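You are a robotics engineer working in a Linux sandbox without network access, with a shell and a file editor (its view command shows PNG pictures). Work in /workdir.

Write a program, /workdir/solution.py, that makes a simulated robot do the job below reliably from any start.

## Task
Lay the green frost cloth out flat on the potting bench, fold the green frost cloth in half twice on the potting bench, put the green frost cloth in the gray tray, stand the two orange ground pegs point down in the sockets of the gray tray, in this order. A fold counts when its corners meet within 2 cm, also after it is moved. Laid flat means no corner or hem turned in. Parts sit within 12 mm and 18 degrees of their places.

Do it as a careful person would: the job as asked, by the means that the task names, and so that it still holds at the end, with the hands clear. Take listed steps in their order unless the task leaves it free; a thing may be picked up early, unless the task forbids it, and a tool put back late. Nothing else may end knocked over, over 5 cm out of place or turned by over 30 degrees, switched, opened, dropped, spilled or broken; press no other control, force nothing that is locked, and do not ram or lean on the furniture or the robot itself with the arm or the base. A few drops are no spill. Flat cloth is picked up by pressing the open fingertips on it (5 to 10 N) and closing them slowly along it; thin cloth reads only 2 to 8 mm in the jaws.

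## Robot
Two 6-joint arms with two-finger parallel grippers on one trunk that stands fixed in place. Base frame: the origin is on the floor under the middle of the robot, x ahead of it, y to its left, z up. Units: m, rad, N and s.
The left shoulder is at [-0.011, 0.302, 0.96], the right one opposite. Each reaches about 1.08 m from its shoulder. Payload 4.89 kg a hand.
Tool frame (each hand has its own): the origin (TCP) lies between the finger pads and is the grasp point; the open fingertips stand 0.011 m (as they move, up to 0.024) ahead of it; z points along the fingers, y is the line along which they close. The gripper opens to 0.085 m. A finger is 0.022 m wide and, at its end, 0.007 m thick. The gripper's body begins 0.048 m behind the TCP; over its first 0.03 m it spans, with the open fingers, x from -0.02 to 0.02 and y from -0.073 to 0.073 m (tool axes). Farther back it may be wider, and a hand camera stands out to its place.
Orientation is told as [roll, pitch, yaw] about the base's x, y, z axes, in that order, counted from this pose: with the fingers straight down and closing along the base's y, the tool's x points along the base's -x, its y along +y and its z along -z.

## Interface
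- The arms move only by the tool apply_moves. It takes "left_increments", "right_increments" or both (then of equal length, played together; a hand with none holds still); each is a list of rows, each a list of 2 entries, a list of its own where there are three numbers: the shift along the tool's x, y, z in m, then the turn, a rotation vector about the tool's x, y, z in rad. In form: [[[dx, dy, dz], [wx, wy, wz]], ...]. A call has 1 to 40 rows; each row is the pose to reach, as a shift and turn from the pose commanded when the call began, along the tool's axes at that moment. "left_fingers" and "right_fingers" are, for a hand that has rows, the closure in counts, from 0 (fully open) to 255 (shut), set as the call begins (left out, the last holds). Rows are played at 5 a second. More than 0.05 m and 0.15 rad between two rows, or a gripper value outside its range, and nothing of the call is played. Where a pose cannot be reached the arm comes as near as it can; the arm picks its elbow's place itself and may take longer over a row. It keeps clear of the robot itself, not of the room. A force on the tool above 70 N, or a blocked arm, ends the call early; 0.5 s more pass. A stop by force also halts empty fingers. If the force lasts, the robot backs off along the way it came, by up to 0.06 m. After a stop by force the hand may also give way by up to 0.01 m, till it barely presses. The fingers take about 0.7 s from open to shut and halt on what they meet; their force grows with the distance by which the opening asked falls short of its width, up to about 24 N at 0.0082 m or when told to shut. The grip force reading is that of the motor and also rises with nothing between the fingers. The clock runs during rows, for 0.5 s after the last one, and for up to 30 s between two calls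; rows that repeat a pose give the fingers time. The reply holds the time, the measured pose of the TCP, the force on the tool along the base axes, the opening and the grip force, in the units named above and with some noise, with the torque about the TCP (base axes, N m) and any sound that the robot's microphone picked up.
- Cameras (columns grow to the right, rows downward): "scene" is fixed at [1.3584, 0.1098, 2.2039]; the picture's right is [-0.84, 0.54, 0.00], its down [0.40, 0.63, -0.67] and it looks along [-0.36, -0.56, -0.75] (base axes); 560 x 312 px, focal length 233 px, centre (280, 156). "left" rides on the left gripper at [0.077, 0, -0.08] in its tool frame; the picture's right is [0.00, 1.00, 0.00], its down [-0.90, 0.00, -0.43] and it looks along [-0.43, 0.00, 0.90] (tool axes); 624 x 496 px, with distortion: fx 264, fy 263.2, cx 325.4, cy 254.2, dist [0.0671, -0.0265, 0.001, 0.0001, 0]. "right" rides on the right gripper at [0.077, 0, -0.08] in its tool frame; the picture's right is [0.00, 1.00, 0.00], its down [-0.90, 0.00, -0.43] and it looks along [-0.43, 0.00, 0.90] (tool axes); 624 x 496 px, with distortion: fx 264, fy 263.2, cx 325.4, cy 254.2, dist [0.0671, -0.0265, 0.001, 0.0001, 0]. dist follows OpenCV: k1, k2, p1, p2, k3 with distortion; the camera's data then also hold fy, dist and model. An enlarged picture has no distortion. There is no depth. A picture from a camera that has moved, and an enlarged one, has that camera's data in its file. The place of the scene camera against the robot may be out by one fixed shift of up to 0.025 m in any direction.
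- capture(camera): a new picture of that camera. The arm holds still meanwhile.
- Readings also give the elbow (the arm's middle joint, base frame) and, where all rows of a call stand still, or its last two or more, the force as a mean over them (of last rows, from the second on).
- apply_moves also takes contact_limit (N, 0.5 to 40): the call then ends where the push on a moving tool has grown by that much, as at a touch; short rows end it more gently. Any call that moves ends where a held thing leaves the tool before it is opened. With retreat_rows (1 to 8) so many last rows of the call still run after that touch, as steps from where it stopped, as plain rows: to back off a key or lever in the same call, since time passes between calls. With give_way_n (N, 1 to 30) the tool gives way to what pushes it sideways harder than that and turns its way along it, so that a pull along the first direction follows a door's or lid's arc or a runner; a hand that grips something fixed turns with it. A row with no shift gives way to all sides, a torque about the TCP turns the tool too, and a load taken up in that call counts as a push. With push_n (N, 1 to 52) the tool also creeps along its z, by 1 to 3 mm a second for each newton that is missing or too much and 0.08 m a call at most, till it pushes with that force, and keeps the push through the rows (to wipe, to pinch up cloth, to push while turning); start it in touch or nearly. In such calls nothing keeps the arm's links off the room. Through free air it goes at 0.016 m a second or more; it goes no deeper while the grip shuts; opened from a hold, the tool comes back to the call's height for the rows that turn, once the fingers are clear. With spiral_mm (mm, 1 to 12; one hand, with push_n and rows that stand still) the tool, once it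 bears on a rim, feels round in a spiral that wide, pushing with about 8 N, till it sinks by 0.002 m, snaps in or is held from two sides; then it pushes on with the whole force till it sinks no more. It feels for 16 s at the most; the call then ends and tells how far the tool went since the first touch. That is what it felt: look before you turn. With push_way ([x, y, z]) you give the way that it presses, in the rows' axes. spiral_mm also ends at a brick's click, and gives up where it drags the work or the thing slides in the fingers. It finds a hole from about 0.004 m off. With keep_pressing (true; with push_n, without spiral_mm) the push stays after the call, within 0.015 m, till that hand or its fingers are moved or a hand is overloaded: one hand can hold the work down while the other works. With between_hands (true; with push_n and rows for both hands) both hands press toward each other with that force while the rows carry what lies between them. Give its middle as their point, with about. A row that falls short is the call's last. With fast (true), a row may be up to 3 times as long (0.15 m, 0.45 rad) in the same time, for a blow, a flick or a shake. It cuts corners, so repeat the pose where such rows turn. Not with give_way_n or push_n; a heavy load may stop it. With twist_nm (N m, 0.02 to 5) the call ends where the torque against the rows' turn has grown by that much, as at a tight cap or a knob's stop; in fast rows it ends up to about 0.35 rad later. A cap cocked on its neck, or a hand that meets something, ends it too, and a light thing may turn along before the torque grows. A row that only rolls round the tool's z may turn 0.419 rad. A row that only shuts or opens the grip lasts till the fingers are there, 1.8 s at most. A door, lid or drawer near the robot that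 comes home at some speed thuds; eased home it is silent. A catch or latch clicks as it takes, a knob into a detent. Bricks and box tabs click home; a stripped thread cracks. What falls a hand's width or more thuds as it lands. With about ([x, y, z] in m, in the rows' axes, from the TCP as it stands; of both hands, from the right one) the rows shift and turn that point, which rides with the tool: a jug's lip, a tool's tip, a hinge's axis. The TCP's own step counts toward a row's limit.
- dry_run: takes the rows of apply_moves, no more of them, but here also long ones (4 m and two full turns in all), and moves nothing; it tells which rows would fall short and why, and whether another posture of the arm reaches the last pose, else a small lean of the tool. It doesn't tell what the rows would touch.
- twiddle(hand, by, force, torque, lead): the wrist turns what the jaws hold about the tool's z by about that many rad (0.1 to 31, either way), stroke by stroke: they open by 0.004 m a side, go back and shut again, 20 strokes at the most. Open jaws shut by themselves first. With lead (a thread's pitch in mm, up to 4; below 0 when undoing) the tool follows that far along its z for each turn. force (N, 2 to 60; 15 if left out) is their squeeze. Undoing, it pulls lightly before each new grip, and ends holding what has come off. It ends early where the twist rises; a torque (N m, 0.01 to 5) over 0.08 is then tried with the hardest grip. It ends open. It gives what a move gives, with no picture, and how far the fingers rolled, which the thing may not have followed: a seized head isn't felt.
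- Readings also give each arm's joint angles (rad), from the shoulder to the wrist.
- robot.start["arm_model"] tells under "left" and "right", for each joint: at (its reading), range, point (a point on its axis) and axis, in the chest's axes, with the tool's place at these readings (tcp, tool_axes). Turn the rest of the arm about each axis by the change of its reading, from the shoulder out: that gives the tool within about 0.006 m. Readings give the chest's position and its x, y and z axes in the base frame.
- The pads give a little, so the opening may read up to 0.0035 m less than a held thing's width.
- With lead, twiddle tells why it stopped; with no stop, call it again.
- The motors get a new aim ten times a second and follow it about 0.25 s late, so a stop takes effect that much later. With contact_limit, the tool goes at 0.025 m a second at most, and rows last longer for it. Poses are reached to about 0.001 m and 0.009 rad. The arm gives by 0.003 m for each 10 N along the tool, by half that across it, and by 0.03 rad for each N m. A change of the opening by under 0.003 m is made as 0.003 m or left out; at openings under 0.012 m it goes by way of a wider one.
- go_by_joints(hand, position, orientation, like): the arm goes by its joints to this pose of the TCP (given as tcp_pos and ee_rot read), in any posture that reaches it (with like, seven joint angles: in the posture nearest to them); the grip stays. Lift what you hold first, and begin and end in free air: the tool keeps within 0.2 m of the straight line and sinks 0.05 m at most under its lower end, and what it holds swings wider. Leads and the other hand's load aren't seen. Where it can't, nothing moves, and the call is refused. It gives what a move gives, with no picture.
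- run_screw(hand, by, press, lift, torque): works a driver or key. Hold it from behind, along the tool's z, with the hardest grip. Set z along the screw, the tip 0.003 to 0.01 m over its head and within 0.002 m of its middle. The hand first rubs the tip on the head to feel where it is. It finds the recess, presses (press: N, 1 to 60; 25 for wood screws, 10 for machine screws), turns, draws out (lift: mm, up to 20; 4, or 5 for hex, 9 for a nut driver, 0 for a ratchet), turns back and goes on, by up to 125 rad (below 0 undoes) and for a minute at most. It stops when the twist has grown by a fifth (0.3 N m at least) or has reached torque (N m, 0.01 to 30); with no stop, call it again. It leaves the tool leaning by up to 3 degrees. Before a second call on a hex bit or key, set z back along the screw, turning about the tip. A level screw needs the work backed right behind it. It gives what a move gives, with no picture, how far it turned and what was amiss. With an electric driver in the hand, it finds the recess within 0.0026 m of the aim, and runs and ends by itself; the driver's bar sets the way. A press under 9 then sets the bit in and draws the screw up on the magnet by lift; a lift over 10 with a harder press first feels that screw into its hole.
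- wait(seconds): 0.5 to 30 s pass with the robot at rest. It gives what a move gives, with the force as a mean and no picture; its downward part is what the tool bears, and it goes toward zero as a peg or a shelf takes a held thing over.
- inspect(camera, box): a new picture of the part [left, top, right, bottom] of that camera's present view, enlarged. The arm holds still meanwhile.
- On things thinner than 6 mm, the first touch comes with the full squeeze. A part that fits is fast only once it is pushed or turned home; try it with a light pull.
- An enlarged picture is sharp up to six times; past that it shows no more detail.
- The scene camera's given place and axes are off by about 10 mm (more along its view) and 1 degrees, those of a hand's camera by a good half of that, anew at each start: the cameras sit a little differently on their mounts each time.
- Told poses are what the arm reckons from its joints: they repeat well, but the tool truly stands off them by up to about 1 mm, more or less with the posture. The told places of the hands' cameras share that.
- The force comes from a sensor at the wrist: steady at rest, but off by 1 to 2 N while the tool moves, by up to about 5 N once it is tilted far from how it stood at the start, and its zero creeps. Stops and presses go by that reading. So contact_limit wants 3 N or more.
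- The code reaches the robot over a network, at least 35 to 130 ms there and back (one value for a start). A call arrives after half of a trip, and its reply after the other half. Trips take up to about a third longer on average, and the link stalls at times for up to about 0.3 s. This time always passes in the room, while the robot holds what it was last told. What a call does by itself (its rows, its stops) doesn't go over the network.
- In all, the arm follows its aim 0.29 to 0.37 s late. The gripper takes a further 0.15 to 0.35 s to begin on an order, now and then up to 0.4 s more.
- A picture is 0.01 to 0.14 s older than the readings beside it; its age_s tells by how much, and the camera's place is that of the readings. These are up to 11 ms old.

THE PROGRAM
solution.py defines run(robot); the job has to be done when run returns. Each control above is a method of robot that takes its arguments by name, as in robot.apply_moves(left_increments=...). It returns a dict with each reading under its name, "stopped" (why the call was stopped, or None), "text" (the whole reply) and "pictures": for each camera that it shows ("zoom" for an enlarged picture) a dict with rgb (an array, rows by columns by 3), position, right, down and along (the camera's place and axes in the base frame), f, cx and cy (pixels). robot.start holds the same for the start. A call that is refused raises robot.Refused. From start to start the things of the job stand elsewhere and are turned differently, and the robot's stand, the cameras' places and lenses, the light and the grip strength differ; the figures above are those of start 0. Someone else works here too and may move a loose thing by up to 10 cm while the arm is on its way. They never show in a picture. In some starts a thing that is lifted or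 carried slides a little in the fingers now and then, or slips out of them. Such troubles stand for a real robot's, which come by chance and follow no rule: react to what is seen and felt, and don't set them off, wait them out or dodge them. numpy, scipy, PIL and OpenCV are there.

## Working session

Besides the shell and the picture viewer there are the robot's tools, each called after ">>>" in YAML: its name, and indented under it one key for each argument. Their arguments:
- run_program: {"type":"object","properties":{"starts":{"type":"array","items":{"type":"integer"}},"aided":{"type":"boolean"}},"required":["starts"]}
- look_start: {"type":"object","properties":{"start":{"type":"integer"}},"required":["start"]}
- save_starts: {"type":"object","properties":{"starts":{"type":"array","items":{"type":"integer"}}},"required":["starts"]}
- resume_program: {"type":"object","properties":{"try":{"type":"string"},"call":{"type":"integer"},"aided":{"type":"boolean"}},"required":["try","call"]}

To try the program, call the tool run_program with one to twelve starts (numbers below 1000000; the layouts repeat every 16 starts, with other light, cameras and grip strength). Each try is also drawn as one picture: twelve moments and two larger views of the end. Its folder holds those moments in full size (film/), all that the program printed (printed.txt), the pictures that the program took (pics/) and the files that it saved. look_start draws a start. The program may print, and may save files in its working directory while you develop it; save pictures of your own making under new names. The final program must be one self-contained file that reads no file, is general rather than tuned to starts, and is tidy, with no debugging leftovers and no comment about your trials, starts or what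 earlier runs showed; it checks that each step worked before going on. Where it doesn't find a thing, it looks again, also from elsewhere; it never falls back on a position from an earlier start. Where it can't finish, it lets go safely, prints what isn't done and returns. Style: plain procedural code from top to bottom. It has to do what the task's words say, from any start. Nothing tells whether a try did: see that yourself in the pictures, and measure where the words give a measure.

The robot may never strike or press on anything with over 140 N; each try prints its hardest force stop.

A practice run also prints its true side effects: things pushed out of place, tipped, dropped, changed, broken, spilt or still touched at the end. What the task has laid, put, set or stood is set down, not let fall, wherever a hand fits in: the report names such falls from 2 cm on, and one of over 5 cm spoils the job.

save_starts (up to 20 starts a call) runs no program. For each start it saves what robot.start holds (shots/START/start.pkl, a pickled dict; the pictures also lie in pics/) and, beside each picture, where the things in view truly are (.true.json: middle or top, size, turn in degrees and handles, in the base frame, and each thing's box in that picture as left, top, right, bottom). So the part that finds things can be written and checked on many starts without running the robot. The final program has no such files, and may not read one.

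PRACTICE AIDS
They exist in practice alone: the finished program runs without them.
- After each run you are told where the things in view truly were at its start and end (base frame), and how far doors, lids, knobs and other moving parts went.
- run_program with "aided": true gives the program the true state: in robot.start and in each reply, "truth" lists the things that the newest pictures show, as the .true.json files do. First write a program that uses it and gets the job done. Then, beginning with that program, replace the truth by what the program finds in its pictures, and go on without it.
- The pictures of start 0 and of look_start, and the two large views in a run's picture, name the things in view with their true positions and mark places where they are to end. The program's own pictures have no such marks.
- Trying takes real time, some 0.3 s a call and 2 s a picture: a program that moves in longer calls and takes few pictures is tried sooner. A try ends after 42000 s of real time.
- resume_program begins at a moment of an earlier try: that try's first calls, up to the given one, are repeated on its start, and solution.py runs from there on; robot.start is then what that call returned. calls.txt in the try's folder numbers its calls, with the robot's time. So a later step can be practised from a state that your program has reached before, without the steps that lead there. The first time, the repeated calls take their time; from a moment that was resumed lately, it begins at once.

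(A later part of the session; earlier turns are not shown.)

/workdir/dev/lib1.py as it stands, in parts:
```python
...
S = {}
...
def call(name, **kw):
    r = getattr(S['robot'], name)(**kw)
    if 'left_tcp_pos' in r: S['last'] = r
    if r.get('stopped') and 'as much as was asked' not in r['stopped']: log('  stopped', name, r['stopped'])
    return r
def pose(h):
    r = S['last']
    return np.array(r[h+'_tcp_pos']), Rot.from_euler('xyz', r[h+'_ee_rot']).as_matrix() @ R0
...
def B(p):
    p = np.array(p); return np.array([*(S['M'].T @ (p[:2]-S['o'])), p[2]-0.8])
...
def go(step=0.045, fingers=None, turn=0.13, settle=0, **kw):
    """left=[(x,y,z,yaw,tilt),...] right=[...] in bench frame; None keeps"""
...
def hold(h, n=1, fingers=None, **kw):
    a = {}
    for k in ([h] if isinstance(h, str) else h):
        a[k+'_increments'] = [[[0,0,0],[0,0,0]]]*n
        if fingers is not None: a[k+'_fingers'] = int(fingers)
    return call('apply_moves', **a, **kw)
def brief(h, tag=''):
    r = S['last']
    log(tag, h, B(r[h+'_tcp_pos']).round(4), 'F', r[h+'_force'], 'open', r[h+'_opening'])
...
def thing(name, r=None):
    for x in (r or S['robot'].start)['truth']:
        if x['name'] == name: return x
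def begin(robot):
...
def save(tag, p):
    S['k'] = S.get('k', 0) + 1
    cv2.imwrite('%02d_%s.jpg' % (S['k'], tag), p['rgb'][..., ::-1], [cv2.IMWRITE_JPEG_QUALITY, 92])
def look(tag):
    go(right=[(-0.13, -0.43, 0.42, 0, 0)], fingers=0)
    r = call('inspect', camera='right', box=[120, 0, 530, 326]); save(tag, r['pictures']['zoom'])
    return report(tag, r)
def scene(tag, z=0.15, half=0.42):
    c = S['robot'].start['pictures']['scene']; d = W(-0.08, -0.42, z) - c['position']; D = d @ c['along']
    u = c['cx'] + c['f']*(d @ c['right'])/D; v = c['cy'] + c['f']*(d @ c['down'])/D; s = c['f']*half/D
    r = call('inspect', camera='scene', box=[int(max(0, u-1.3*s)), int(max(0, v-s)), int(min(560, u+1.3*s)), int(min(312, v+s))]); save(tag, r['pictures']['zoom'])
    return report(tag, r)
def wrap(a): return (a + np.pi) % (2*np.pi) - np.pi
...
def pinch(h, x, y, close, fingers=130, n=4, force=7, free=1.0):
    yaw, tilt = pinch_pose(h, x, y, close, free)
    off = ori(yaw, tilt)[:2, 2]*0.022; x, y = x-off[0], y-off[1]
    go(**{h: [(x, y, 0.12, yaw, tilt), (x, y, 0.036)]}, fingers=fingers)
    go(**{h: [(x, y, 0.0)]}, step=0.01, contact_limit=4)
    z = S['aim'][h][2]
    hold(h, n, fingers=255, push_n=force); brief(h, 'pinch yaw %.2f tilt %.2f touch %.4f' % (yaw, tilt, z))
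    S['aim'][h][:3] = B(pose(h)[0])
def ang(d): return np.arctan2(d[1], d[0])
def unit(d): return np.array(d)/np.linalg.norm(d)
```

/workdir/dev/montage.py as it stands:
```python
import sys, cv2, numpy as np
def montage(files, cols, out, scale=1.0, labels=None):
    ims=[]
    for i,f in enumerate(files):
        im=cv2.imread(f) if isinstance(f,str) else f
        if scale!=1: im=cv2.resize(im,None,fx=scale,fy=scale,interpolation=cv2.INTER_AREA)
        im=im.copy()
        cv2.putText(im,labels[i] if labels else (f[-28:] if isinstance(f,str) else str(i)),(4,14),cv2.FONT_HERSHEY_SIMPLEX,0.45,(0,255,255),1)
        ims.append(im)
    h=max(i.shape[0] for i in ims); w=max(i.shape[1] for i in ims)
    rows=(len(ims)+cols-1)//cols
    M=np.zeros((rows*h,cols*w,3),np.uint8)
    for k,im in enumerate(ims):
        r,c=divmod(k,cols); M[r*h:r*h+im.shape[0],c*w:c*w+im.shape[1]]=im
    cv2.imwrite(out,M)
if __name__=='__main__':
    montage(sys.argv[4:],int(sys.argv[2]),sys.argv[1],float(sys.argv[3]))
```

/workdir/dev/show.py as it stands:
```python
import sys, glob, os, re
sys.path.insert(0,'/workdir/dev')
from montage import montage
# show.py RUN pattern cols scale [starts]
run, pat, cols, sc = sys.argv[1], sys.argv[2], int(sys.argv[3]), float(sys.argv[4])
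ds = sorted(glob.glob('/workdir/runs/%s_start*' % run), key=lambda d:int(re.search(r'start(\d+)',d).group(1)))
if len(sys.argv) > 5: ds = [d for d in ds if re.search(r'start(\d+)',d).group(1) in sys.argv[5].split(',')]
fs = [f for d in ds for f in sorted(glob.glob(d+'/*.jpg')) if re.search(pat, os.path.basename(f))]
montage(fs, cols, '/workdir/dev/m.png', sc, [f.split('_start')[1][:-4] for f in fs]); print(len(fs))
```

>>> run_program:
  starts: [0,1,2,3,4,5,6,7,8,10,11,12]
  aided: true

```text
start 0: the program ran to its end; ended at 45 s after 19 calls; force stops 0; side effects: none; picture: runs/004_start0/film.png
truly, at the start (base frame, m): green frost cloth middle [0.709, -0.462, 0.825], its own corners [[0.666, -0.348, 0.801], [0.603, -0.456, 0.816], [0.807, -0.57, 0.801], [0.782, -0.418, 0.804]], 20% lying open; potting bench top [1.11, 0.11, 0.8], turned -90.0 degrees; gray tray top [0.864, -0.05, 0.817], turned -90.0 degrees; orange ground peg middle [0.637, 0.018, 0.82], turned 180.0 degrees; orange ground peg middle [0.637, -0.118, 0.82], turned 0.0 degrees
truly, at the end (base frame, m): green frost cloth middle [0.719, -0.579, 0.806], its own corners [[0.647, -0.553, 0.802], [0.772, -0.797, 0.825], [0.599, -0.501, 0.809], [0.597, -0.367, 0.801]], 51% lying open; potting bench top [1.11, 0.11, 0.8], turned -90.0 degrees; gray tray top [0.864, -0.05, 0.817], turned -90.0 degrees; orange ground peg middle [0.637, 0.018, 0.82], turned 180.0 degrees; orange ground peg middle [0.637, -0.118, 0.82], turned 0.0 degrees
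truly, parts that move: small spray bottle trigger turns from 0 (shut) to 20 (open) degrees: -0 at the start, -0 to -0 on the way, -0 at the end

start 1: the program ran to its end; ended at 37 s after 19 calls; force stops 0; side effects: none; picture: runs/004_start1/film.png
truly, at the start (base frame, m): green frost cloth middle [0.34, -0.665, 0.82], its own corners [[0.395, -0.575, 0.801], [0.279, -0.554, 0.814], [0.28, -0.793, 0.806], [0.451, -0.769, 0.801]], 28% lying open; potting bench top [1.04, -0.459, 0.8], turned -135.0 degrees; gray tray top [0.752, -0.399, 0.817], turned -135.0 degrees; orange ground peg middle [0.64, -0.19, 0.82], turned 135.0 degrees; orange ground peg middle [0.544, -0.286, 0.82], turned -45.0 degrees
truly, at the end (base frame, m): green frost cloth middle [0.393, -0.736, 0.808], its own corners [[0.399, -0.653, 0.802], [0.252, -0.929, 0.825], [0.31, -0.594, 0.803], [0.524, -0.533, 0.801]], 51% lying open; gray tray top [0.752, -0.399, 0.817], turned -135.0 degrees; orange ground peg middle [0.64, -0.19, 0.82], turned 135.0 degrees; orange ground peg middle [0.544, -0.286, 0.82], turned -45.0 degrees; small spray bottle trigger middle [0.224, -1.021, 0.98], turned to -0.0 degrees (shut 0.0, open 20.0); small spray bottle middle [0.237, -0.993, 0.912], turned 65.0 degrees; frost kit board middle [0.716, -0.362, 0.806], turned -135.0 degrees; gray tray middle [0.743, -0.389, 0.838], turned -135.0 degrees
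truly, parts that move: small spray bottle trigger turns from 0 (shut) to 20 (open) degrees: -0 at the start, -0 to -0 on the way, -0 at the end

start 2: the program ran to its end; ended at 42 s after 19 calls; force stops 0; side effects: none; picture: runs/004_start2/film.png
truly, at the start (base frame, m): green frost cloth middle [0.59, -0.19, 0.827], its own corners [[0.567, -0.079, 0.801], [0.491, -0.189, 0.806], [0.673, -0.289, 0.801], [0.718, -0.173, 0.801]], 21% lying open; potting bench top [1.01, 0.41, 0.8], turned -90.0 degrees; gray tray top [0.764, 0.25, 0.817], turned -90.0 degrees; orange ground peg middle [0.537, 0.318, 0.82], turned 180.0 degrees; orange ground peg middle [0.537, 0.182, 0.82], turned 0.0 degrees; frost kit board middle [0.712, 0.25, 0.806], turned -90.0 degrees; gray tray middle [0.751, 0.25, 0.838], turned -90.0 degrees
truly, at the end (base frame, m): green frost cloth middle [0.649, -0.126, 0.806], its own corners [[0.597, -0.252, 0.801], [0.864, -0.282, 0.813], [0.462, -0.246, 0.793], [0.536, 0.047, 0.801]], 55% lying open; potting bench top [1.01, 0.41, 0.8], turned -90.0 degrees; gray tray top [0.764, 0.25, 0.817], turned -90.0 degrees; orange ground peg middle [0.537, 0.318, 0.82], turned 180.0 degrees; orange ground peg middle [0.537, 0.182, 0.82], turned 0.0 degrees; frost kit board middle [0.712, 0.25, 0.806], turned -90.0 degrees; gray tray middle [0.751, 0.25, 0.838], turned -90.0 degrees
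truly, parts that move: small spray bottle trigger turns from 0 (shut) to 20 (open) degrees: -0 at the start, -0 to -0 on the way, -0 at the end

start 3: the program ran to its end; ended at 45 s after 19 calls; force stops 0; side effects: none; picture: runs/004_start3/film.png
truly, at the start (base frame, m): green frost cloth middle [0.739, -0.207, 0.825], its own corners [[0.725, -0.098, 0.801], [0.624, -0.178, 0.813], [0.799, -0.301, 0.801], [0.792, -0.153, 0.851]], 21% lying open; potting bench top [1.06, 0.36, 0.8], turned -90.0 degrees; gray tray top [0.814, 0.2, 0.817], turned -90.0 degrees; orange ground peg middle [0.587, 0.268, 0.82], turned 180.0 degrees; orange ground peg middle [0.587, 0.132, 0.82], turned 0.0 degrees; frost kit board middle [0.762, 0.2, 0.806], turned -90.0 degrees; gray tray middle [0.801, 0.2, 0.838], turned -90.0 degrees; small spray bottle middle [0.87, -0.585, 0.912], turned 110.0 degrees
truly, at the end (base frame, m): green frost cloth middle [0.665, -0.157, 0.801], its own corners [[0.73, -0.193, 0.801], [0.863, -0.279, 0.822], [0.512, -0.358, 0.769], [0.529, -0.042, 0.761]], 58% lying open; potting bench top [1.06, 0.36, 0.8], turned -90.0 degrees; gray tray top [0.814, 0.2, 0.817], turned -90.0 degrees; orange ground peg middle [0.587, 0.268, 0.82], turned 180.0 degrees; orange ground peg middle [0.587, 0.132, 0.82], turned 0.0 degrees; frost kit board middle [0.762, 0.2, 0.806], turned -90.0 degrees; gray tray middle [0.801, 0.2, 0.838], turned -90.0 degrees
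truly, parts that move: small spray bottle trigger turns from 0 (shut) to 20 (open) degrees: -0 at the start, -0 to -0 on the way, -0 at the end

start 4: the program ran to its end; ended at 46 s after 19 calls; force stops 0; side effects: none; picture: runs/004_start4/film.png
truly, at the start (base frame, m): green frost cloth middle [0.629, -0.268, 0.825], its own corners [[0.604, -0.145, 0.801], [0.53, -0.251, 0.806], [0.702, -0.376, 0.801], [0.691, -0.293, 0.84]], 23% lying open; potting bench top [0.96, 0.36, 0.8], turned -90.0 degrees; gray tray top [0.714, 0.2, 0.817], turned -90.0 degrees; orange ground peg middle [0.487, 0.268, 0.82], turned 180.0 degrees; orange ground peg middle [0.487, 0.132, 0.82], turned 0.0 degrees; small spray bottle trigger middle [0.78, -0.614, 0.98], turned to -0.0 degrees (shut 0.0, open 20.0); small spray bottle middle [0.77, -0.585, 0.912], turned 110.0 degrees; frost kit board middle [0.662, 0.2, 0.806], turned -90.0 degrees; gray tray middle [0.701, 0.2, 0.838], turned -90.0 degrees
truly, at the end (base frame, m): green frost cloth middle [0.577, -0.177, 0.808], its own corners [[0.496, -0.285, 0.802], [0.82, -0.281, 0.802], [0.431, -0.311, 0.801], [0.496, -0.002, 0.801]], 45% lying open; potting bench top [0.96, 0.36, 0.8], turned -90.0 degrees; gray tray top [0.714, 0.2, 0.817], turned -90.0 degrees; orange ground peg middle [0.487, 0.268, 0.82], turned 180.0 degrees; orange ground peg middle [0.487, 0.132, 0.82], turned 0.0 degrees; frost kit board middle [0.662, 0.2, 0.806], turned -90.0 degrees; gray tray middle [0.701, 0.2, 0.838], turned -90.0 degrees
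truly, parts that move: small spray bottle trigger turns from 0 (shut) to 20 (open) degrees: -0 at the start, -0 to -0 on the way, -0 at the end

start 5: the program ran to its end; ended at 45 s after 19 calls; force stops 0; side effects: none; picture: runs/004_start5/film.png
truly, at the start (base frame, m): green frost cloth middle [0.781, -0.205, 0.826], its own corners [[0.776, -0.092, 0.801], [0.669, -0.17, 0.813], [0.824, -0.338, 0.801], [0.79, -0.154, 0.869]], 18% lying open; potting bench top [1.16, 0.36, 0.8], turned -90.0 degrees; gray tray top [0.914, 0.2, 0.817], turned -90.0 degrees; orange ground peg middle [0.687, 0.268, 0.82], turned 180.0 degrees; orange ground peg middle [0.687, 0.132, 0.82], turned 0.0 degrees; frost kit board middle [0.862, 0.2, 0.806], turned -90.0 degrees
truly, at the end (base frame, m): green frost cloth middle [0.815, -0.216, 0.806], its own corners [[0.719, -0.298, 0.802], [1.014, -0.372, 0.821], [0.633, -0.32, 0.802], [0.684, 0.002, 0.801]], 51% lying open; potting bench top [1.16, 0.36, 0.8], turned -90.0 degrees; gray tray top [0.914, 0.2, 0.817], turned -90.0 degrees; orange ground peg middle [0.687, 0.268, 0.82], turned 180.0 degrees; orange ground peg middle [0.687, 0.132, 0.82], turned 0.0 degrees; frost kit board middle [0.862, 0.2, 0.806], turned -90.0 degrees
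truly, parts that move: small spray bottle trigger turns from 0 (shut) to 20 (open) degrees: -0 at the start, -0 to -0 on the way, -0 at the end

start 6: the program ran to its end; ended at 58 s after 20 calls; force stops 0; side effects: none; picture: runs/004_start6/film.png
truly, at the start (base frame, m): green frost cloth middle [0.686, -0.13, 0.829], its own corners [[0.658, -0.032, 0.801], [0.579, -0.116, 0.82], [0.772, -0.239, 0.808], [0.672, -0.075, 0.857]], 18% lying open; potting bench top [1.01, 0.41, 0.8], turned -90.0 degrees; gray tray top [0.764, 0.25, 0.817], turned -90.0 degrees; orange ground peg middle [0.537, 0.318, 0.82], turned 180.0 degrees; orange ground peg middle [0.537, 0.182, 0.82], turned 0.0 degrees; frost kit board middle [0.712, 0.25, 0.806], turned -90.0 degrees; gray tray middle [0.751, 0.25, 0.838], turned -90.0 degrees; potting scoop middle [0.764, 0.534, 0.821], turned -99.0 degrees; ball of twine middle [0.885, 0.48, 0.835], turned -90.0 degrees; small spray bottle trigger middle [0.83, -0.564, 0.98], turned to -0.0 degrees (shut 0.0, open 20.0)
truly, at the end (base frame, m): green frost cloth middle [0.747, -0.358, 0.815], its own corners [[0.736, -0.374, 0.817], [0.891, -0.325, 0.828], [0.645, -0.28, 0.83], [0.758, -0.164, 0.815]], 29% lying open; potting bench top [1.01, 0.41, 0.8], turned -90.0 degrees; gray tray top [0.764, 0.25, 0.817], turned -90.0 degrees; orange ground peg middle [0.537, 0.318, 0.82], turned 180.0 degrees; orange ground peg middle [0.537, 0.182, 0.82], turned 0.0 degrees; frost kit board middle [0.712, 0.25, 0.806], turned -90.0 degrees; gray tray middle [0.751, 0.25, 0.838], turned -90.0 degrees; potting scoop middle [0.764, 0.534, 0.821], turned -99.0 degrees; ball of twine middle [0.885, 0.48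, 0.835], turned -90.0 degrees
truly, parts that move: small spray bottle trigger turns from 0 (shut) to 20 (open) degrees: -0 at the start, -0 to -0 on the way, -0 at the end

start 7: the program ran to its end; ended at 45 s after 19 calls; force stops 0; side effects: none; picture: runs/004_start7/film.png
truly, at the start (base frame, m): green frost cloth middle [0.577, -0.203, 0.823], its own corners [[0.554, -0.091, 0.801], [0.471, -0.19, 0.806], [0.66, -0.313, 0.801], [0.695, -0.164, 0.801]], 23% lying open; gray tray top [0.714, 0.2, 0.817], turned -90.0 degrees; orange ground peg middle [0.487, 0.268, 0.82], turned 180.0 degrees; orange ground peg middle [0.487, 0.132, 0.82], turned 0.0 degrees; frost kit board middle [0.662, 0.2, 0.806], turned -90.0 degrees; gray tray middle [0.701, 0.2, 0.838], turned -90.0 degrees; small spray bottle middle [0.77, -0.585, 0.912], turned 110.0 degrees
truly, at the end (base frame, m): green frost cloth middle [0.612, -0.206, 0.804], its own corners [[0.526, -0.308, 0.803], [0.825, -0.38, 0.822], [0.415, -0.305, 0.801], [0.477, 0.013, 0.801]], 57% lying open; potting bench top [0.96, 0.36, 0.8], turned -90.0 degrees; gray tray top [0.714, 0.2, 0.817], turned -90.0 degrees; orange ground peg middle [0.487, 0.268, 0.82], turned 180.0 degrees; orange ground peg middle [0.487, 0.132, 0.82], turned 0.0 degrees; frost kit board middle [0.662, 0.2, 0.806], turned -90.0 degrees; gray tray middle [0.701, 0.2, 0.838], turned -90.0 degrees
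truly, parts that move: small spray bottle trigger turns from 0 (shut) to 20 (open) degrees: -0 at the start, -0 to -0 on the way, -0 at the end

start 8: the program ran to its end; ended at 45 s after 19 calls; force stops 0; side effects: none; picture: runs/004_start8/film.png
truly, at the start (base frame, m): green frost cloth middle [0.63, -0.073, 0.824], its own corners [[0.604, 0.037, 0.801], [0.529, -0.065, 0.811], [0.716, -0.177, 0.801], [0.753, -0.036, 0.801]], 22% lying open; potting bench top [0.96, 0.46, 0.8], turned -90.0 degrees; gray tray top [0.714, 0.3, 0.817], turned -90.0 degrees; orange ground peg middle [0.487, 0.368, 0.82], turned 180.0 degrees; orange ground peg middle [0.487, 0.232, 0.82], turned 0.0 degrees; frost kit board middle [0.662, 0.3, 0.806], turned -90.0 degrees; gray tray middle [0.701, 0.3, 0.838], turned -90.0 degrees
truly, at the end (base frame, m): green frost cloth middle [0.624, -0.082, 0.804], its own corners [[0.576, -0.086, 0.802], [0.848, -0.276, 0.807], [0.415, -0.21, 0.801], [0.456, 0.104, 0.801]], 68% lying open; potting bench top [0.96, 0.46, 0.8], turned -90.0 degrees; gray tray top [0.714, 0.3, 0.817], turned -90.0 degrees; orange ground peg middle [0.487, 0.368, 0.82], turned 180.0 degrees; orange ground peg middle [0.487, 0.232, 0.82], turned 0.0 degrees; frost kit board middle [0.662, 0.3, 0.806], turned -90.0 degrees; gray tray middle [0.701, 0.3, 0.838], turned -90.0 degrees
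truly, parts that move: small spray bottle trigger turns from 0 (shut) to 20 (open) degrees: -0 at the start, -0 to -0 on the way, -0 at the end

start 10: the program ran to its end; ended at 41 s after 19 calls; force stops 0; side effects: none; picture: runs/004_start10/film.png
truly, at the start (base frame, m): green frost cloth middle [0.573, -0.053, 0.821], its own corners [[0.549, 0.065, 0.801], [0.452, -0.025, 0.818], [0.618, -0.193, 0.809], [0.622, -0.045, 0.819]], 26% lying open; potting bench top [0.96, 0.51, 0.8], turned -90.0 degrees; gray tray top [0.714, 0.35, 0.817], turned -90.0 degrees; orange ground peg middle [0.487, 0.418, 0.82], turned 180.0 degrees; orange ground peg middle [0.487, 0.282, 0.82], turned 0.0 degrees; frost kit board middle [0.662, 0.35, 0.806], turned -90.0 degrees; gray tray middle [0.701, 0.35, 0.838], turned -90.0 degrees; small spray bottle trigger middle [0.78, -0.464, 0.98], turned to -0.0 degrees (shut 0.0, open 20.0); small spray bottle middle [0.77, -0.435, 0.912], turned 110.0 degrees
truly, at the end (base frame, m): green frost cloth middle [0.629, -0.091, 0.806], its own corners [[0.534, -0.231, 0.813], [0.829, -0.243, 0.831], [0.457, -0.131, 0.801], [0.508, 0.148, 0.81]], 50% lying open; potting bench top [0.96, 0.51, 0.8], turned -90.0 degrees; gray tray top [0.714, 0.35, 0.817], turned -90.0 degrees; orange ground peg middle [0.487, 0.418, 0.82], turned 180.0 degrees; orange ground peg middle [0.487, 0.282, 0.82], turned 0.0 degrees; frost kit board middle [0.662, 0.35, 0.806], turned -90.0 degrees; gray tray middle [0.701, 0.35, 0.838], turned -90.0 degrees
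truly, parts that move: small spray bottle trigger turns from 0 (shut) to 20 (open) degrees: -0 at the start, -0 to -0 on the way, -0 at the end

start 11: the program ran to its end; ended at 48 s after 19 calls; force stops 0; side effects: none; picture: runs/004_start11/film.png
truly, at the start (base frame, m): green frost cloth middle [0.374, -0.087, 0.828], its own corners [[0.309, 0.017, 0.801], [0.263, -0.108, 0.814], [0.476, -0.192, 0.801], [0.367, -0.023, 0.859]], 17% lying open; potting bench top [0.76, 0.46, 0.8], turned -90.0 degrees; gray tray top [0.514, 0.3, 0.817], turned -90.0 degrees; orange ground peg middle [0.287, 0.368, 0.82], turned 180.0 degrees; orange ground peg middle [0.287, 0.232, 0.82], turned 0.0 degrees; pouch top middle [0.819, 0.343, 0.927]; gray tray middle [0.501, 0.3, 0.838], turned -90.0 degrees; small spray bottle middle [0.57, -0.485, 0.912], turned 110.0 degrees; mycorrhizae pouch middle [0.759, 0.378, 0.854], turned -121.0 degrees; frost kit board middle [0.462, 0.3, 0.806], turned -90.0 degrees; ball of twine middle [0.612, 0.514, 0.835], turned -90.0 degrees; potting scoop middle [0.5, 0.57, 0.821], turned -80.0 degrees
truly, at the end (base frame, m): green frost cloth middle [0.408, -0.101, 0.805], its own corners [[0.309, -0.213, 0.803], [0.608, -0.292, 0.809], [0.239, -0.209, 0.803], [0.271, 0.132, 0.801]], 51% lying open; potting bench top [0.76, 0.46, 0.8], turned -90.0 degrees; gray tray top [0.514, 0.3, 0.817], turned -90.0 degrees; orange ground peg middle [0.287, 0.368, 0.82], turned 180.0 degrees; orange ground peg middle [0.287, 0.232, 0.82], turned 0.0 degrees; pouch top middle [0.819, 0.343, 0.927]; gray tray middle [0.501, 0.3, 0.838], turned -90.0 degrees; mycorrhizae pouch middle [0.759, 0.378, 0.854], turned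 -121.0 degrees; frost kit board middle [0.462, 0.3, 0.806], turned -90.0 degrees; ball of twine middle [0.612, 0.514, 0.835], turned -90.0 degrees; potting scoop middle [0.5, 0.57, 0.821], turned -80.0 degrees
truly, parts that move: small spray bottle trigger turns from 0 (shut) to 20 (open) degrees: -0 at the start, -0 to -0 on the way, -0 at the end

start 12: the program ran to its end; ended at 42 s after 19 calls; force stops 0; side effects: none; picture: runs/004_start12/film.png
truly, at the start (base frame, m): green frost cloth middle [0.622, -0.069, 0.825], its own corners [[0.585, 0.034, 0.801], [0.511, -0.071, 0.818], [0.69, -0.206, 0.803], [0.616, -0.005, 0.852]], 19% lying open; potting bench top [0.96, 0.46, 0.8], turned -90.0 degrees; gray tray top [0.714, 0.3, 0.817], turned -90.0 degrees; orange ground peg middle [0.487, 0.368, 0.82], turned 180.0 degrees; orange ground peg middle [0.487, 0.232, 0.82], turned 0.0 degrees; frost kit board middle [0.662, 0.3, 0.806], turned -90.0 degrees; gray tray middle [0.701, 0.3, 0.838], turned -90.0 degrees; small spray bottle middle [0.77, -0.485, 0.912], turned 110.0 degrees
truly, at the end (base frame, m): green frost cloth middle [0.615, -0.112, 0.805], its own corners [[0.517, -0.241, 0.801], [0.842, -0.291, 0.812], [0.466, -0.191, 0.807], [0.487, 0.136, 0.812]], 49% lying open; potting bench top [0.96, 0.46, 0.8], turned -90.0 degrees; gray tray top [0.714, 0.3, 0.817], turned -90.0 degrees; orange ground peg middle [0.487, 0.368, 0.82], turned 180.0 degrees; orange ground peg middle [0.487, 0.232, 0.82], turned 0.0 degrees; frost kit board middle [0.662, 0.3, 0.806], turned -90.0 degrees; gray tray middle [0.701, 0.3, 0.838], turned -90.0 degrees
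truly, parts that move: small spray bottle trigger turns from 0 (shut) to 20 (open) degrees: -0 at the start, -0 to -0 on the way, -0 at the end
```

```bash
cd /workdir; for d in runs/004_start{0,1,5,11}; do echo $d; cat $d/log.txt | cut -c1-200; done; python3 dev/show.py 004 'tent|tri' 6 0.5
```

```text
runs/004_start0
   3.0    3 start open 0.2 top 0.891 [[-198, -298, 1], [-261, -406, 16], [-57, -520, 1], [-82, -368, 4]] sides [0.136, 0.126, 0.234, 0.154] 
  11.6   45 pinch yaw -1.63 tilt -0.00 touch 0.0253 right [-0.245  -0.4069  0.0264] F [-1.7, -0.3, 7.0] open 0.002
  21.1  103 kite open 0.42 top 0.852 [[-112, -381, 24], [113, -609, 52], [-117, -298, 3], [-134, -233, 1]] sides [0.151, 0.322, 0.39, 0.067] 
  28.3  141 pinch yaw -0.12 tilt 0.50 touch 0.0263 left [-0.1348 -0.2457  0.0284] F [-0.5, -0.3, 7.1] open 0.0031
  31.3  159   short left [-0.271 -0.305  0.223] [-0.383 -0.353  0.33  -0.119  0.5  ]
  31.3  159   short right [-0.014 -0.686  0.251] [-0.088 -0.719  0.33  -1.627 -0.   ]
  34.0  175   short left [-0.283 -0.309  0.234] [-0.412 -0.318  0.33  -0.119  0.5  ]
  34.0  175   short right [-0.031 -0.695  0.271] [-0.059 -0.754  0.33  -1.627 -0.   ]
  34.0  175 taut left [-0.2834 -0.3093  0.2343] F [0.0, 0.3, -0.2] open 0.0024
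  34.0  175 taut right [-0.031  -0.6951  0.2706] F [-0.6, 0.0, 0.1] open 0.002
  34.0  175 half 0.27700000000000014
  34.0  176 tent open 0.44 top 1.063 [[-211, -459, 103], [-30, -673, 263], [-259, -411, 108], [-270, -311, 214]] sides [0.194, 0.323, 0.381, 0.146] 
  35.0  182   short left [-0.285 -0.309  0.234] [-0.231 -0.176  0.035 -0.119  0.5  ]
  35.0  182   short right [-0.038 -0.71   0.282] [ 0.118 -0.606  0.035 -1.627 -0.   ]
  44.5  201 tri open 0.51 top 0.84 [[-217, -503, 2], [-92, -747, 25], [-265, -451, 9], [-267, -317, 1]] sides [0.193, 0.275, 0.343, 0.134] 
runs/004_start1
   2.1    4 start open 0.28 top 0.873 [[-128, -377, 1], [-225, -444, 14], [-55, -612, 6], [49, -474, 1]] sides [0.202, 0.119, 0.239, 0.173] 
   9.9   33 pinch yaw -1.85 tilt -0.00 touch 0.0244 right [-0.209  -0.4484  0.026 ] F [0.4, -0.2, 6.7] open 0.0032
  19.3   96 kite open 0.43 top 0.845 [[-83, -388, 2], [116, -607, 37], [-171, -402, 1], [-120, -257, 1]] sides [0.136, 0.297, 0.355, 0.153] 
  25.7  130   short left [-0.151 -0.246  0.134] [-0.126 -0.273  0.036 -2.947 -0.7  ]
  26.6  136   short left [-0.151 -0.246  0.134] [-0.126 -0.273  0.    -2.947 -0.7  ]
  28.5  147 pinch yaw -2.95 tilt -0.70 touch 0.0000 left [-0.1474 -0.2446  0.1281] F [0.7, -0.3, -1.1] open 0.0
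  30.5  163   short left [-0.232 -0.283  0.182] [-0.383 -0.353  0.33  -2.947 -0.7  ]
  30.5  163   short right [ 0.044 -0.66   0.19 ] [-0.088 -0.719  0.33  -1.854 -0.   ]
  31.6  170   short left [-0.238 -0.286  0.188] [-0.412 -0.318  0.33  -2.947 -0.7  ]
  31.6  170   short right [ 0.039 -0.662  0.196] [-0.059 -0.754  0.33  -1.854 -0.   ]
  31.6  170 taut left [-0.2382 -0.2856  0.1877] F [0.1, -0.5, -1.4] open 0.0
  31.6  170 taut right [ 0.0389 -0.6624  0.1963] F [0.6, -0.3, -0.4] open 0.0032
  31.6  170 half 0.27700000000000014
  31.6  171 tent open 0.47 top 0.983 [[-71, -429, 2], [44, -642, 175], [-175, -449, 3], [-69, -256, 1]] sides [0.173, 0.298, 0.339, 0.22] 
  32.5  176   stopped apply_moves stopped in row 1 (left hand): the arm was blocked (arm near the other arm); the commanded pose is now the measured one
  35.3  186   short left [-0.238 -0.286  0.183] [-0.468  0.076  0.312  0.785  0.   ]
  35.3  186   short right [ 0.039 -0.663  0.173] [ 0.039 -0.662  0.3   -1.854 -0.   ]
  36.8  188   short right [ 0.038 -0.661  0.188] [-0.13 -0.43  0.42  0.    0.  ]
  36.8  189 tri open 0.51 top 0.849 [[-70, -429, 2], [21, -728, 25], [-175, -450, 3], [-66, -256, 1]] sides [0.173, 0.314, 0.341, 0.223] 
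runs/004_start5
   1.7    2 start open 0.18 top 0.874 [[-138, -292, 1], [-245, -370, 13], [-90, -538, 1], [-124, -354, 69]] sides [0.093, 0.133, 0.229, 0.199] 
   8.7   31 pinch yaw 1.27 tilt -0.00 touch 0.0243 right [-0.23   -0.3739  0.0286] F [1.0, 0.4, 7.2] open 0.0028
  12.8   57   short right [-0.196 -0.258  0.576] [-0.2   -0.26   0.58   1.268 -0.   ]
  18.1   90 kite open 0.37 top 0.863 [[-52, -448, 7], [116, -625, 48], [-168, -397, 1], [-41, -214, 1]] sides [0.234, 0.247, 0.367, 0.223] 
  29.2  153 pinch yaw 0.36 tilt 0.20 touch 0.0258 left [-0.0391 -0.2293  0.0277] F [-1.5, 0.8, 6.8] open 0.0052
  33.9  187 taut left [-0.3889 -0.3455  0.3295] F [2.8, -2.8, 0.7] open 0.0032
  33.9  187 taut right [-0.0815 -0.7244  0.3291] F [-1.8, 3.4, -0.9] open 0.0024
  33.9  187 half 0.2409569480461665
  33.9  189 tent open 0.22 top 1.132 [[-264, -536, 117], [-81, -719, 317], [-281, -512, 38], [-415, -329, 261]] sides [0.294, 0.327, 0.401, 0.318] 
  45.3  241 tri open 0.51 top 0.831 [[-195, -498, 2], [100, -572, 21], [-281, -520, 2], [-230, -198, 1]] sides [0.302, 0.305, 0.385, 0.326] 
runs/004_start11
   1.8    4 start open 0.17 top 0.896 [[-205, -283, 1], [-251, -408, 14], [-38, -492, 1], [-147, -323, 59]] sides [0.091, 0.134, 0.229, 0.209] 
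   9.8   47 pinch yaw 1.76 tilt -0.00 touch 0.0262 right [-0.2359 -0.4046  0.0267] F [-1.1, -0.8, 6.2] open 0.003
  19.3  107 kite open 0.35 top 0.847 [[-49, -400, 28], [96, -629, 31], [-135, -375, 12], [-116, -229, 1]] sides [0.186, 0.271, 0.344, 0.148] 
  30.4  169 pinch yaw 0.49 tilt -0.00 touch 0.0235 left [-0.1087 -0.2426  0.0257] F [0.1, -1.4, 7.4] open 0.0059
  35.4  207 taut left [-0.397  -0.3345  0.3297] F [2.1, -2.1, -0.3] open 0.0022
  35.4  207 taut right [-0.0717 -0.7372  0.3295] F [-1.8, 2.7, 0.1] open 0.003
  35.4  207 half 0.25583748762495745
  35.4  209 tent open 0.24 top 1.136 [[-243, -558, 129], [-85, -736, 301], [-283, -520, 81], [-411, -323, 292]] sides [0.332, 0.294, 0.366, 0.316] 
  47.8  253 tri open 0.51 top 0.834 [[-205, -513, 3], [94, -592, 9], [-275, -509, 3], [-243, -168, 1]] sides [0.347, 0.309, 0.378, 0.343] 
24
```

View /workdir/dev/m.png

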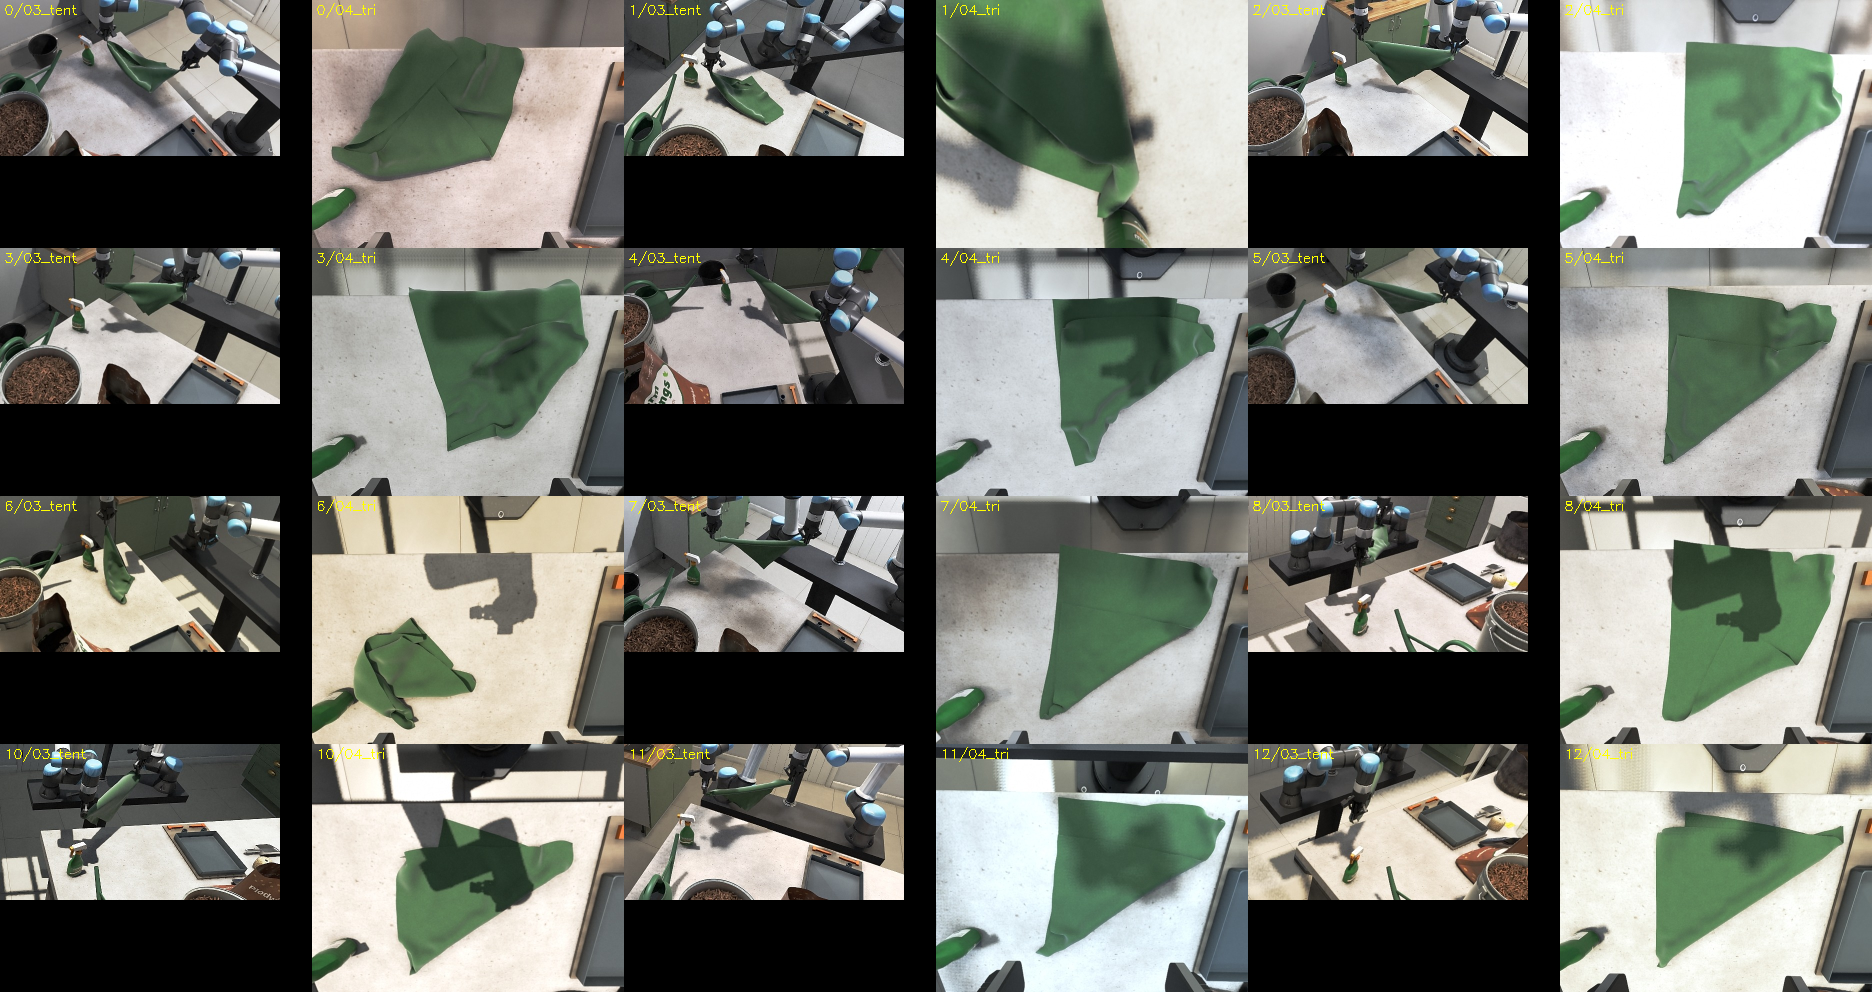

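```bash
cd /workdir
grep -h "pinch" runs/004_start*/log.txt | grep left | cut -c12-140; python3 dev/show.py 004 'kite' 4 0.75
```

```text
 pinch yaw -0.12 tilt 0.50 touch 0.0263 left [-0.1348 -0.2457  0.0284] F [-0.5, -0.3, 7.1] open 0.0031
 pinch yaw -2.95 tilt -0.70 touch 0.0000 left [-0.1474 -0.2446  0.1281] F [0.7, -0.3, -1.1] open 0.0
 pinch yaw 0.62 tilt -0.00 touch 0.0239 left [-0.1582 -0.2308  0.0253] F [1.0, -1.3, 8.6] open 0.0029
 pinch yaw 0.49 tilt -0.00 touch 0.0235 left [-0.1087 -0.2426  0.0257] F [0.1, -1.4, 7.4] open 0.0059
 pinch yaw 0.56 tilt -0.00 touch 0.0264 left [-0.1109 -0.2556  0.0269] F [-2.2, 1.4, 8.6] open 0.0021
 pinch yaw 0.60 tilt -0.00 touch 0.0258 left [-0.1067 -0.2922  0.0275] F [-0.8, 1.1, 6.6] open 0.0019
 pinch yaw 0.67 tilt -0.00 touch 0.0290 left [-0.1142 -0.3126  0.0288] F [-1.4, 1.3, 6.2] open 0.0029
 pinch yaw 0.44 tilt -0.00 touch 0.0255 left [-0.0893 -0.1972  0.027 ] F [-0.7, 1.0, 6.4] open 0.003
 pinch yaw 0.36 tilt 0.20 touch 0.0258 left [-0.0391 -0.2293  0.0277] F [-1.5, 0.8, 6.8] open 0.0052
 pinch yaw 0.56 tilt -0.00 touch 0.0252 left [-0.1233 -0.2327  0.0267] F [1.2, -0.5, 6.3] open 0.0005
 pinch yaw 0.58 tilt -0.00 touch 0.0244 left [-0.126  -0.2435  0.0262] F [-0.9, 1.3, 8.8] open 0.004
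 pinch yaw 0.55 tilt -0.00 touch 0.0247 left [-0.1073 -0.2501  0.0262] F [-0.4, -1.4, 6.6] open 0.0025
12
```

View /workdir/dev/m.png

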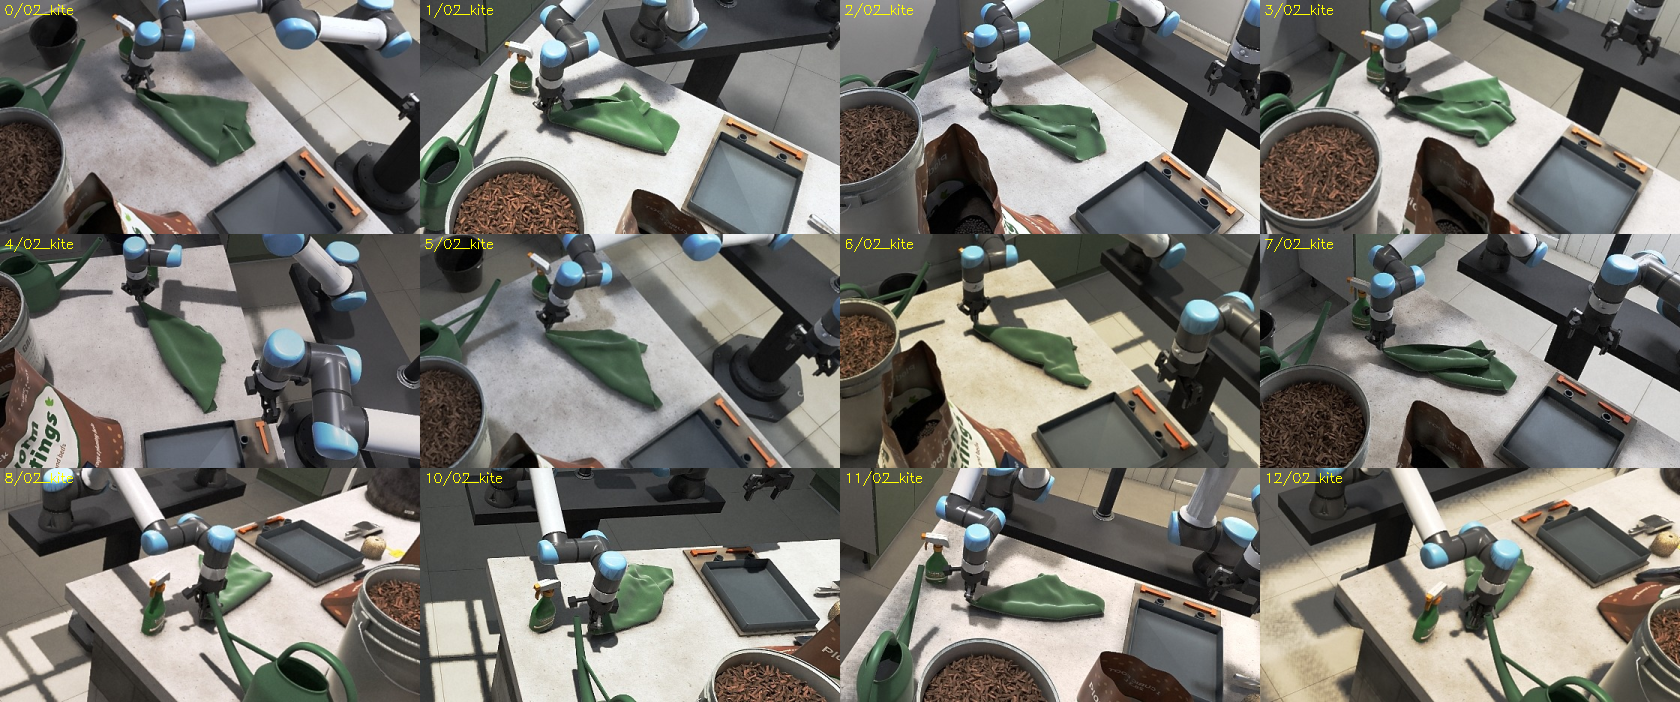

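```bash
cd /workdir; cat >> dev/lib1.py <<'E'
def park():
    go(left=[(None, None, 0.3), (-0.2, 0.15, 0.35, S['home']['left'][3], 0)], fingers=0)
def taut(span):
    L, Rr = S['aim']['left'].copy(), S['aim']['right'].copy(); u = unit((Rr-L)[:3])
    go(left=[L], right=[L[:3]+u*span], step=0.008, contact_limit=3)
    span = np.linalg.norm(pose('left')[0]-pose('right')[0]); brief('right', 'taut %.3f' % span)
    return span
def release(hs, fingers=120):
    hold(hs, 2, fingers=fingers)
    go(**{h: [(None, None, 0.14)] for h in hs})
def fling(yl, yr, depth, v):
    def both(way, **kw): return go(left=[(x, yl, z) for x, z in way], right=[(x, yr, z) for x, z in way], **kw)
    z0 = depth + 0.05
    both([(-0.27, z0)], settle=3)
    if v == 0: way = [(-0.18, z0+0.01), (-0.08, z0-0.02), (-0.08, z0-0.15), (-0.12, z0-0.22)]
    if v == 1: way = [(-0.14, z0+0.01), (-0.07, z0-0.04), (-0.10, z0-0.18), (-0.13, z0-0.24)]
    if v == 2: way = [(-0.15, z0), (-0.07, z0), (-0.07, z0-0.06), (-0.10, z0-0.19), (-0.13, z0-0.24)]
    both(way, fast=True, step=0.148, turn=0.44)
    scene('flung', 0.0)
    both([(-0.235, 0.04)], step=0.03)
E
cat > dev/e4.py <<'E'
def run(robot):
    begin(robot); v = S['n'] % 3
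    park()
    k = look('start'); c = B(thing('green frost cloth')['centre'])
    save('wide', call('capture', camera='right')['pictures']['right'])
    d = unit((c-k[1])[:2]); g = k[1][:2] + 0.015*d
    pinch('right', g[0], g[1], ang(d))
    go(right=[(g[0], g[1], 0.2), (-0.15, -0.6, 0.58), (-0.15, -0.82, 0.57)], settle=3)
    go(right=[(-0.15, -0.62, 0.47), (-0.15, -0.19, 0.04)], step=0.035)
    release(['right'])
    k = look('kite')
    d = unit((k[1]-k[3])[:2]); g = k[3][:2] + 0.015*d
    pinch('right', g[0], g[1], ang(d))
    g = k[1][:2] - 0.015*d
    pinch('left', g[0], g[1], ang(d))
    go(left=[(None, None, 0.1), (-0.2, -0.19, 0.31)], right=[(None, None, 0.1), (-0.2, -0.66, 0.31)])
    span = taut(0.55)
    scene('tent', 0.2)
    fling(-0.19, -0.19-span+0.008, 0.26, v)
    release(['right'])
    k = look('tri')
    d = unit(unit((k[1]-k[0])[:2]) + unit((k[3]-k[0])[:2]))
    i = 2; d = unit(unit((k[1]-k[i])[:2]) + unit((k[3]-k[i])[:2])); g = k[i][:2] + 0.015*d
    pinch('right', g[0], g[1], ang(d))
    yl, yr = S['aim']['left'][3], S['aim']['right'][3] + wrap(np.pi/4 - ang(d))
    go(left=[(None, None, 0.15), (-0.2, -0.19, 0.39, yl+np.pi/4)], right=[(None, None, 0.15), (-0.2, -0.54, 0.39, yr if abs(yr) < 2.5 else None)])
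    span = taut(0.44)
    scene('sheet', 0.2)
    fling(-0.19, -0.19-span+0.006, 0.33, v)
    release(['left', 'right'])
    park()
    k = look('flat')
E
cat dev/lib1.py dev/e4.py > solution.py
```

```text
(no output)
```

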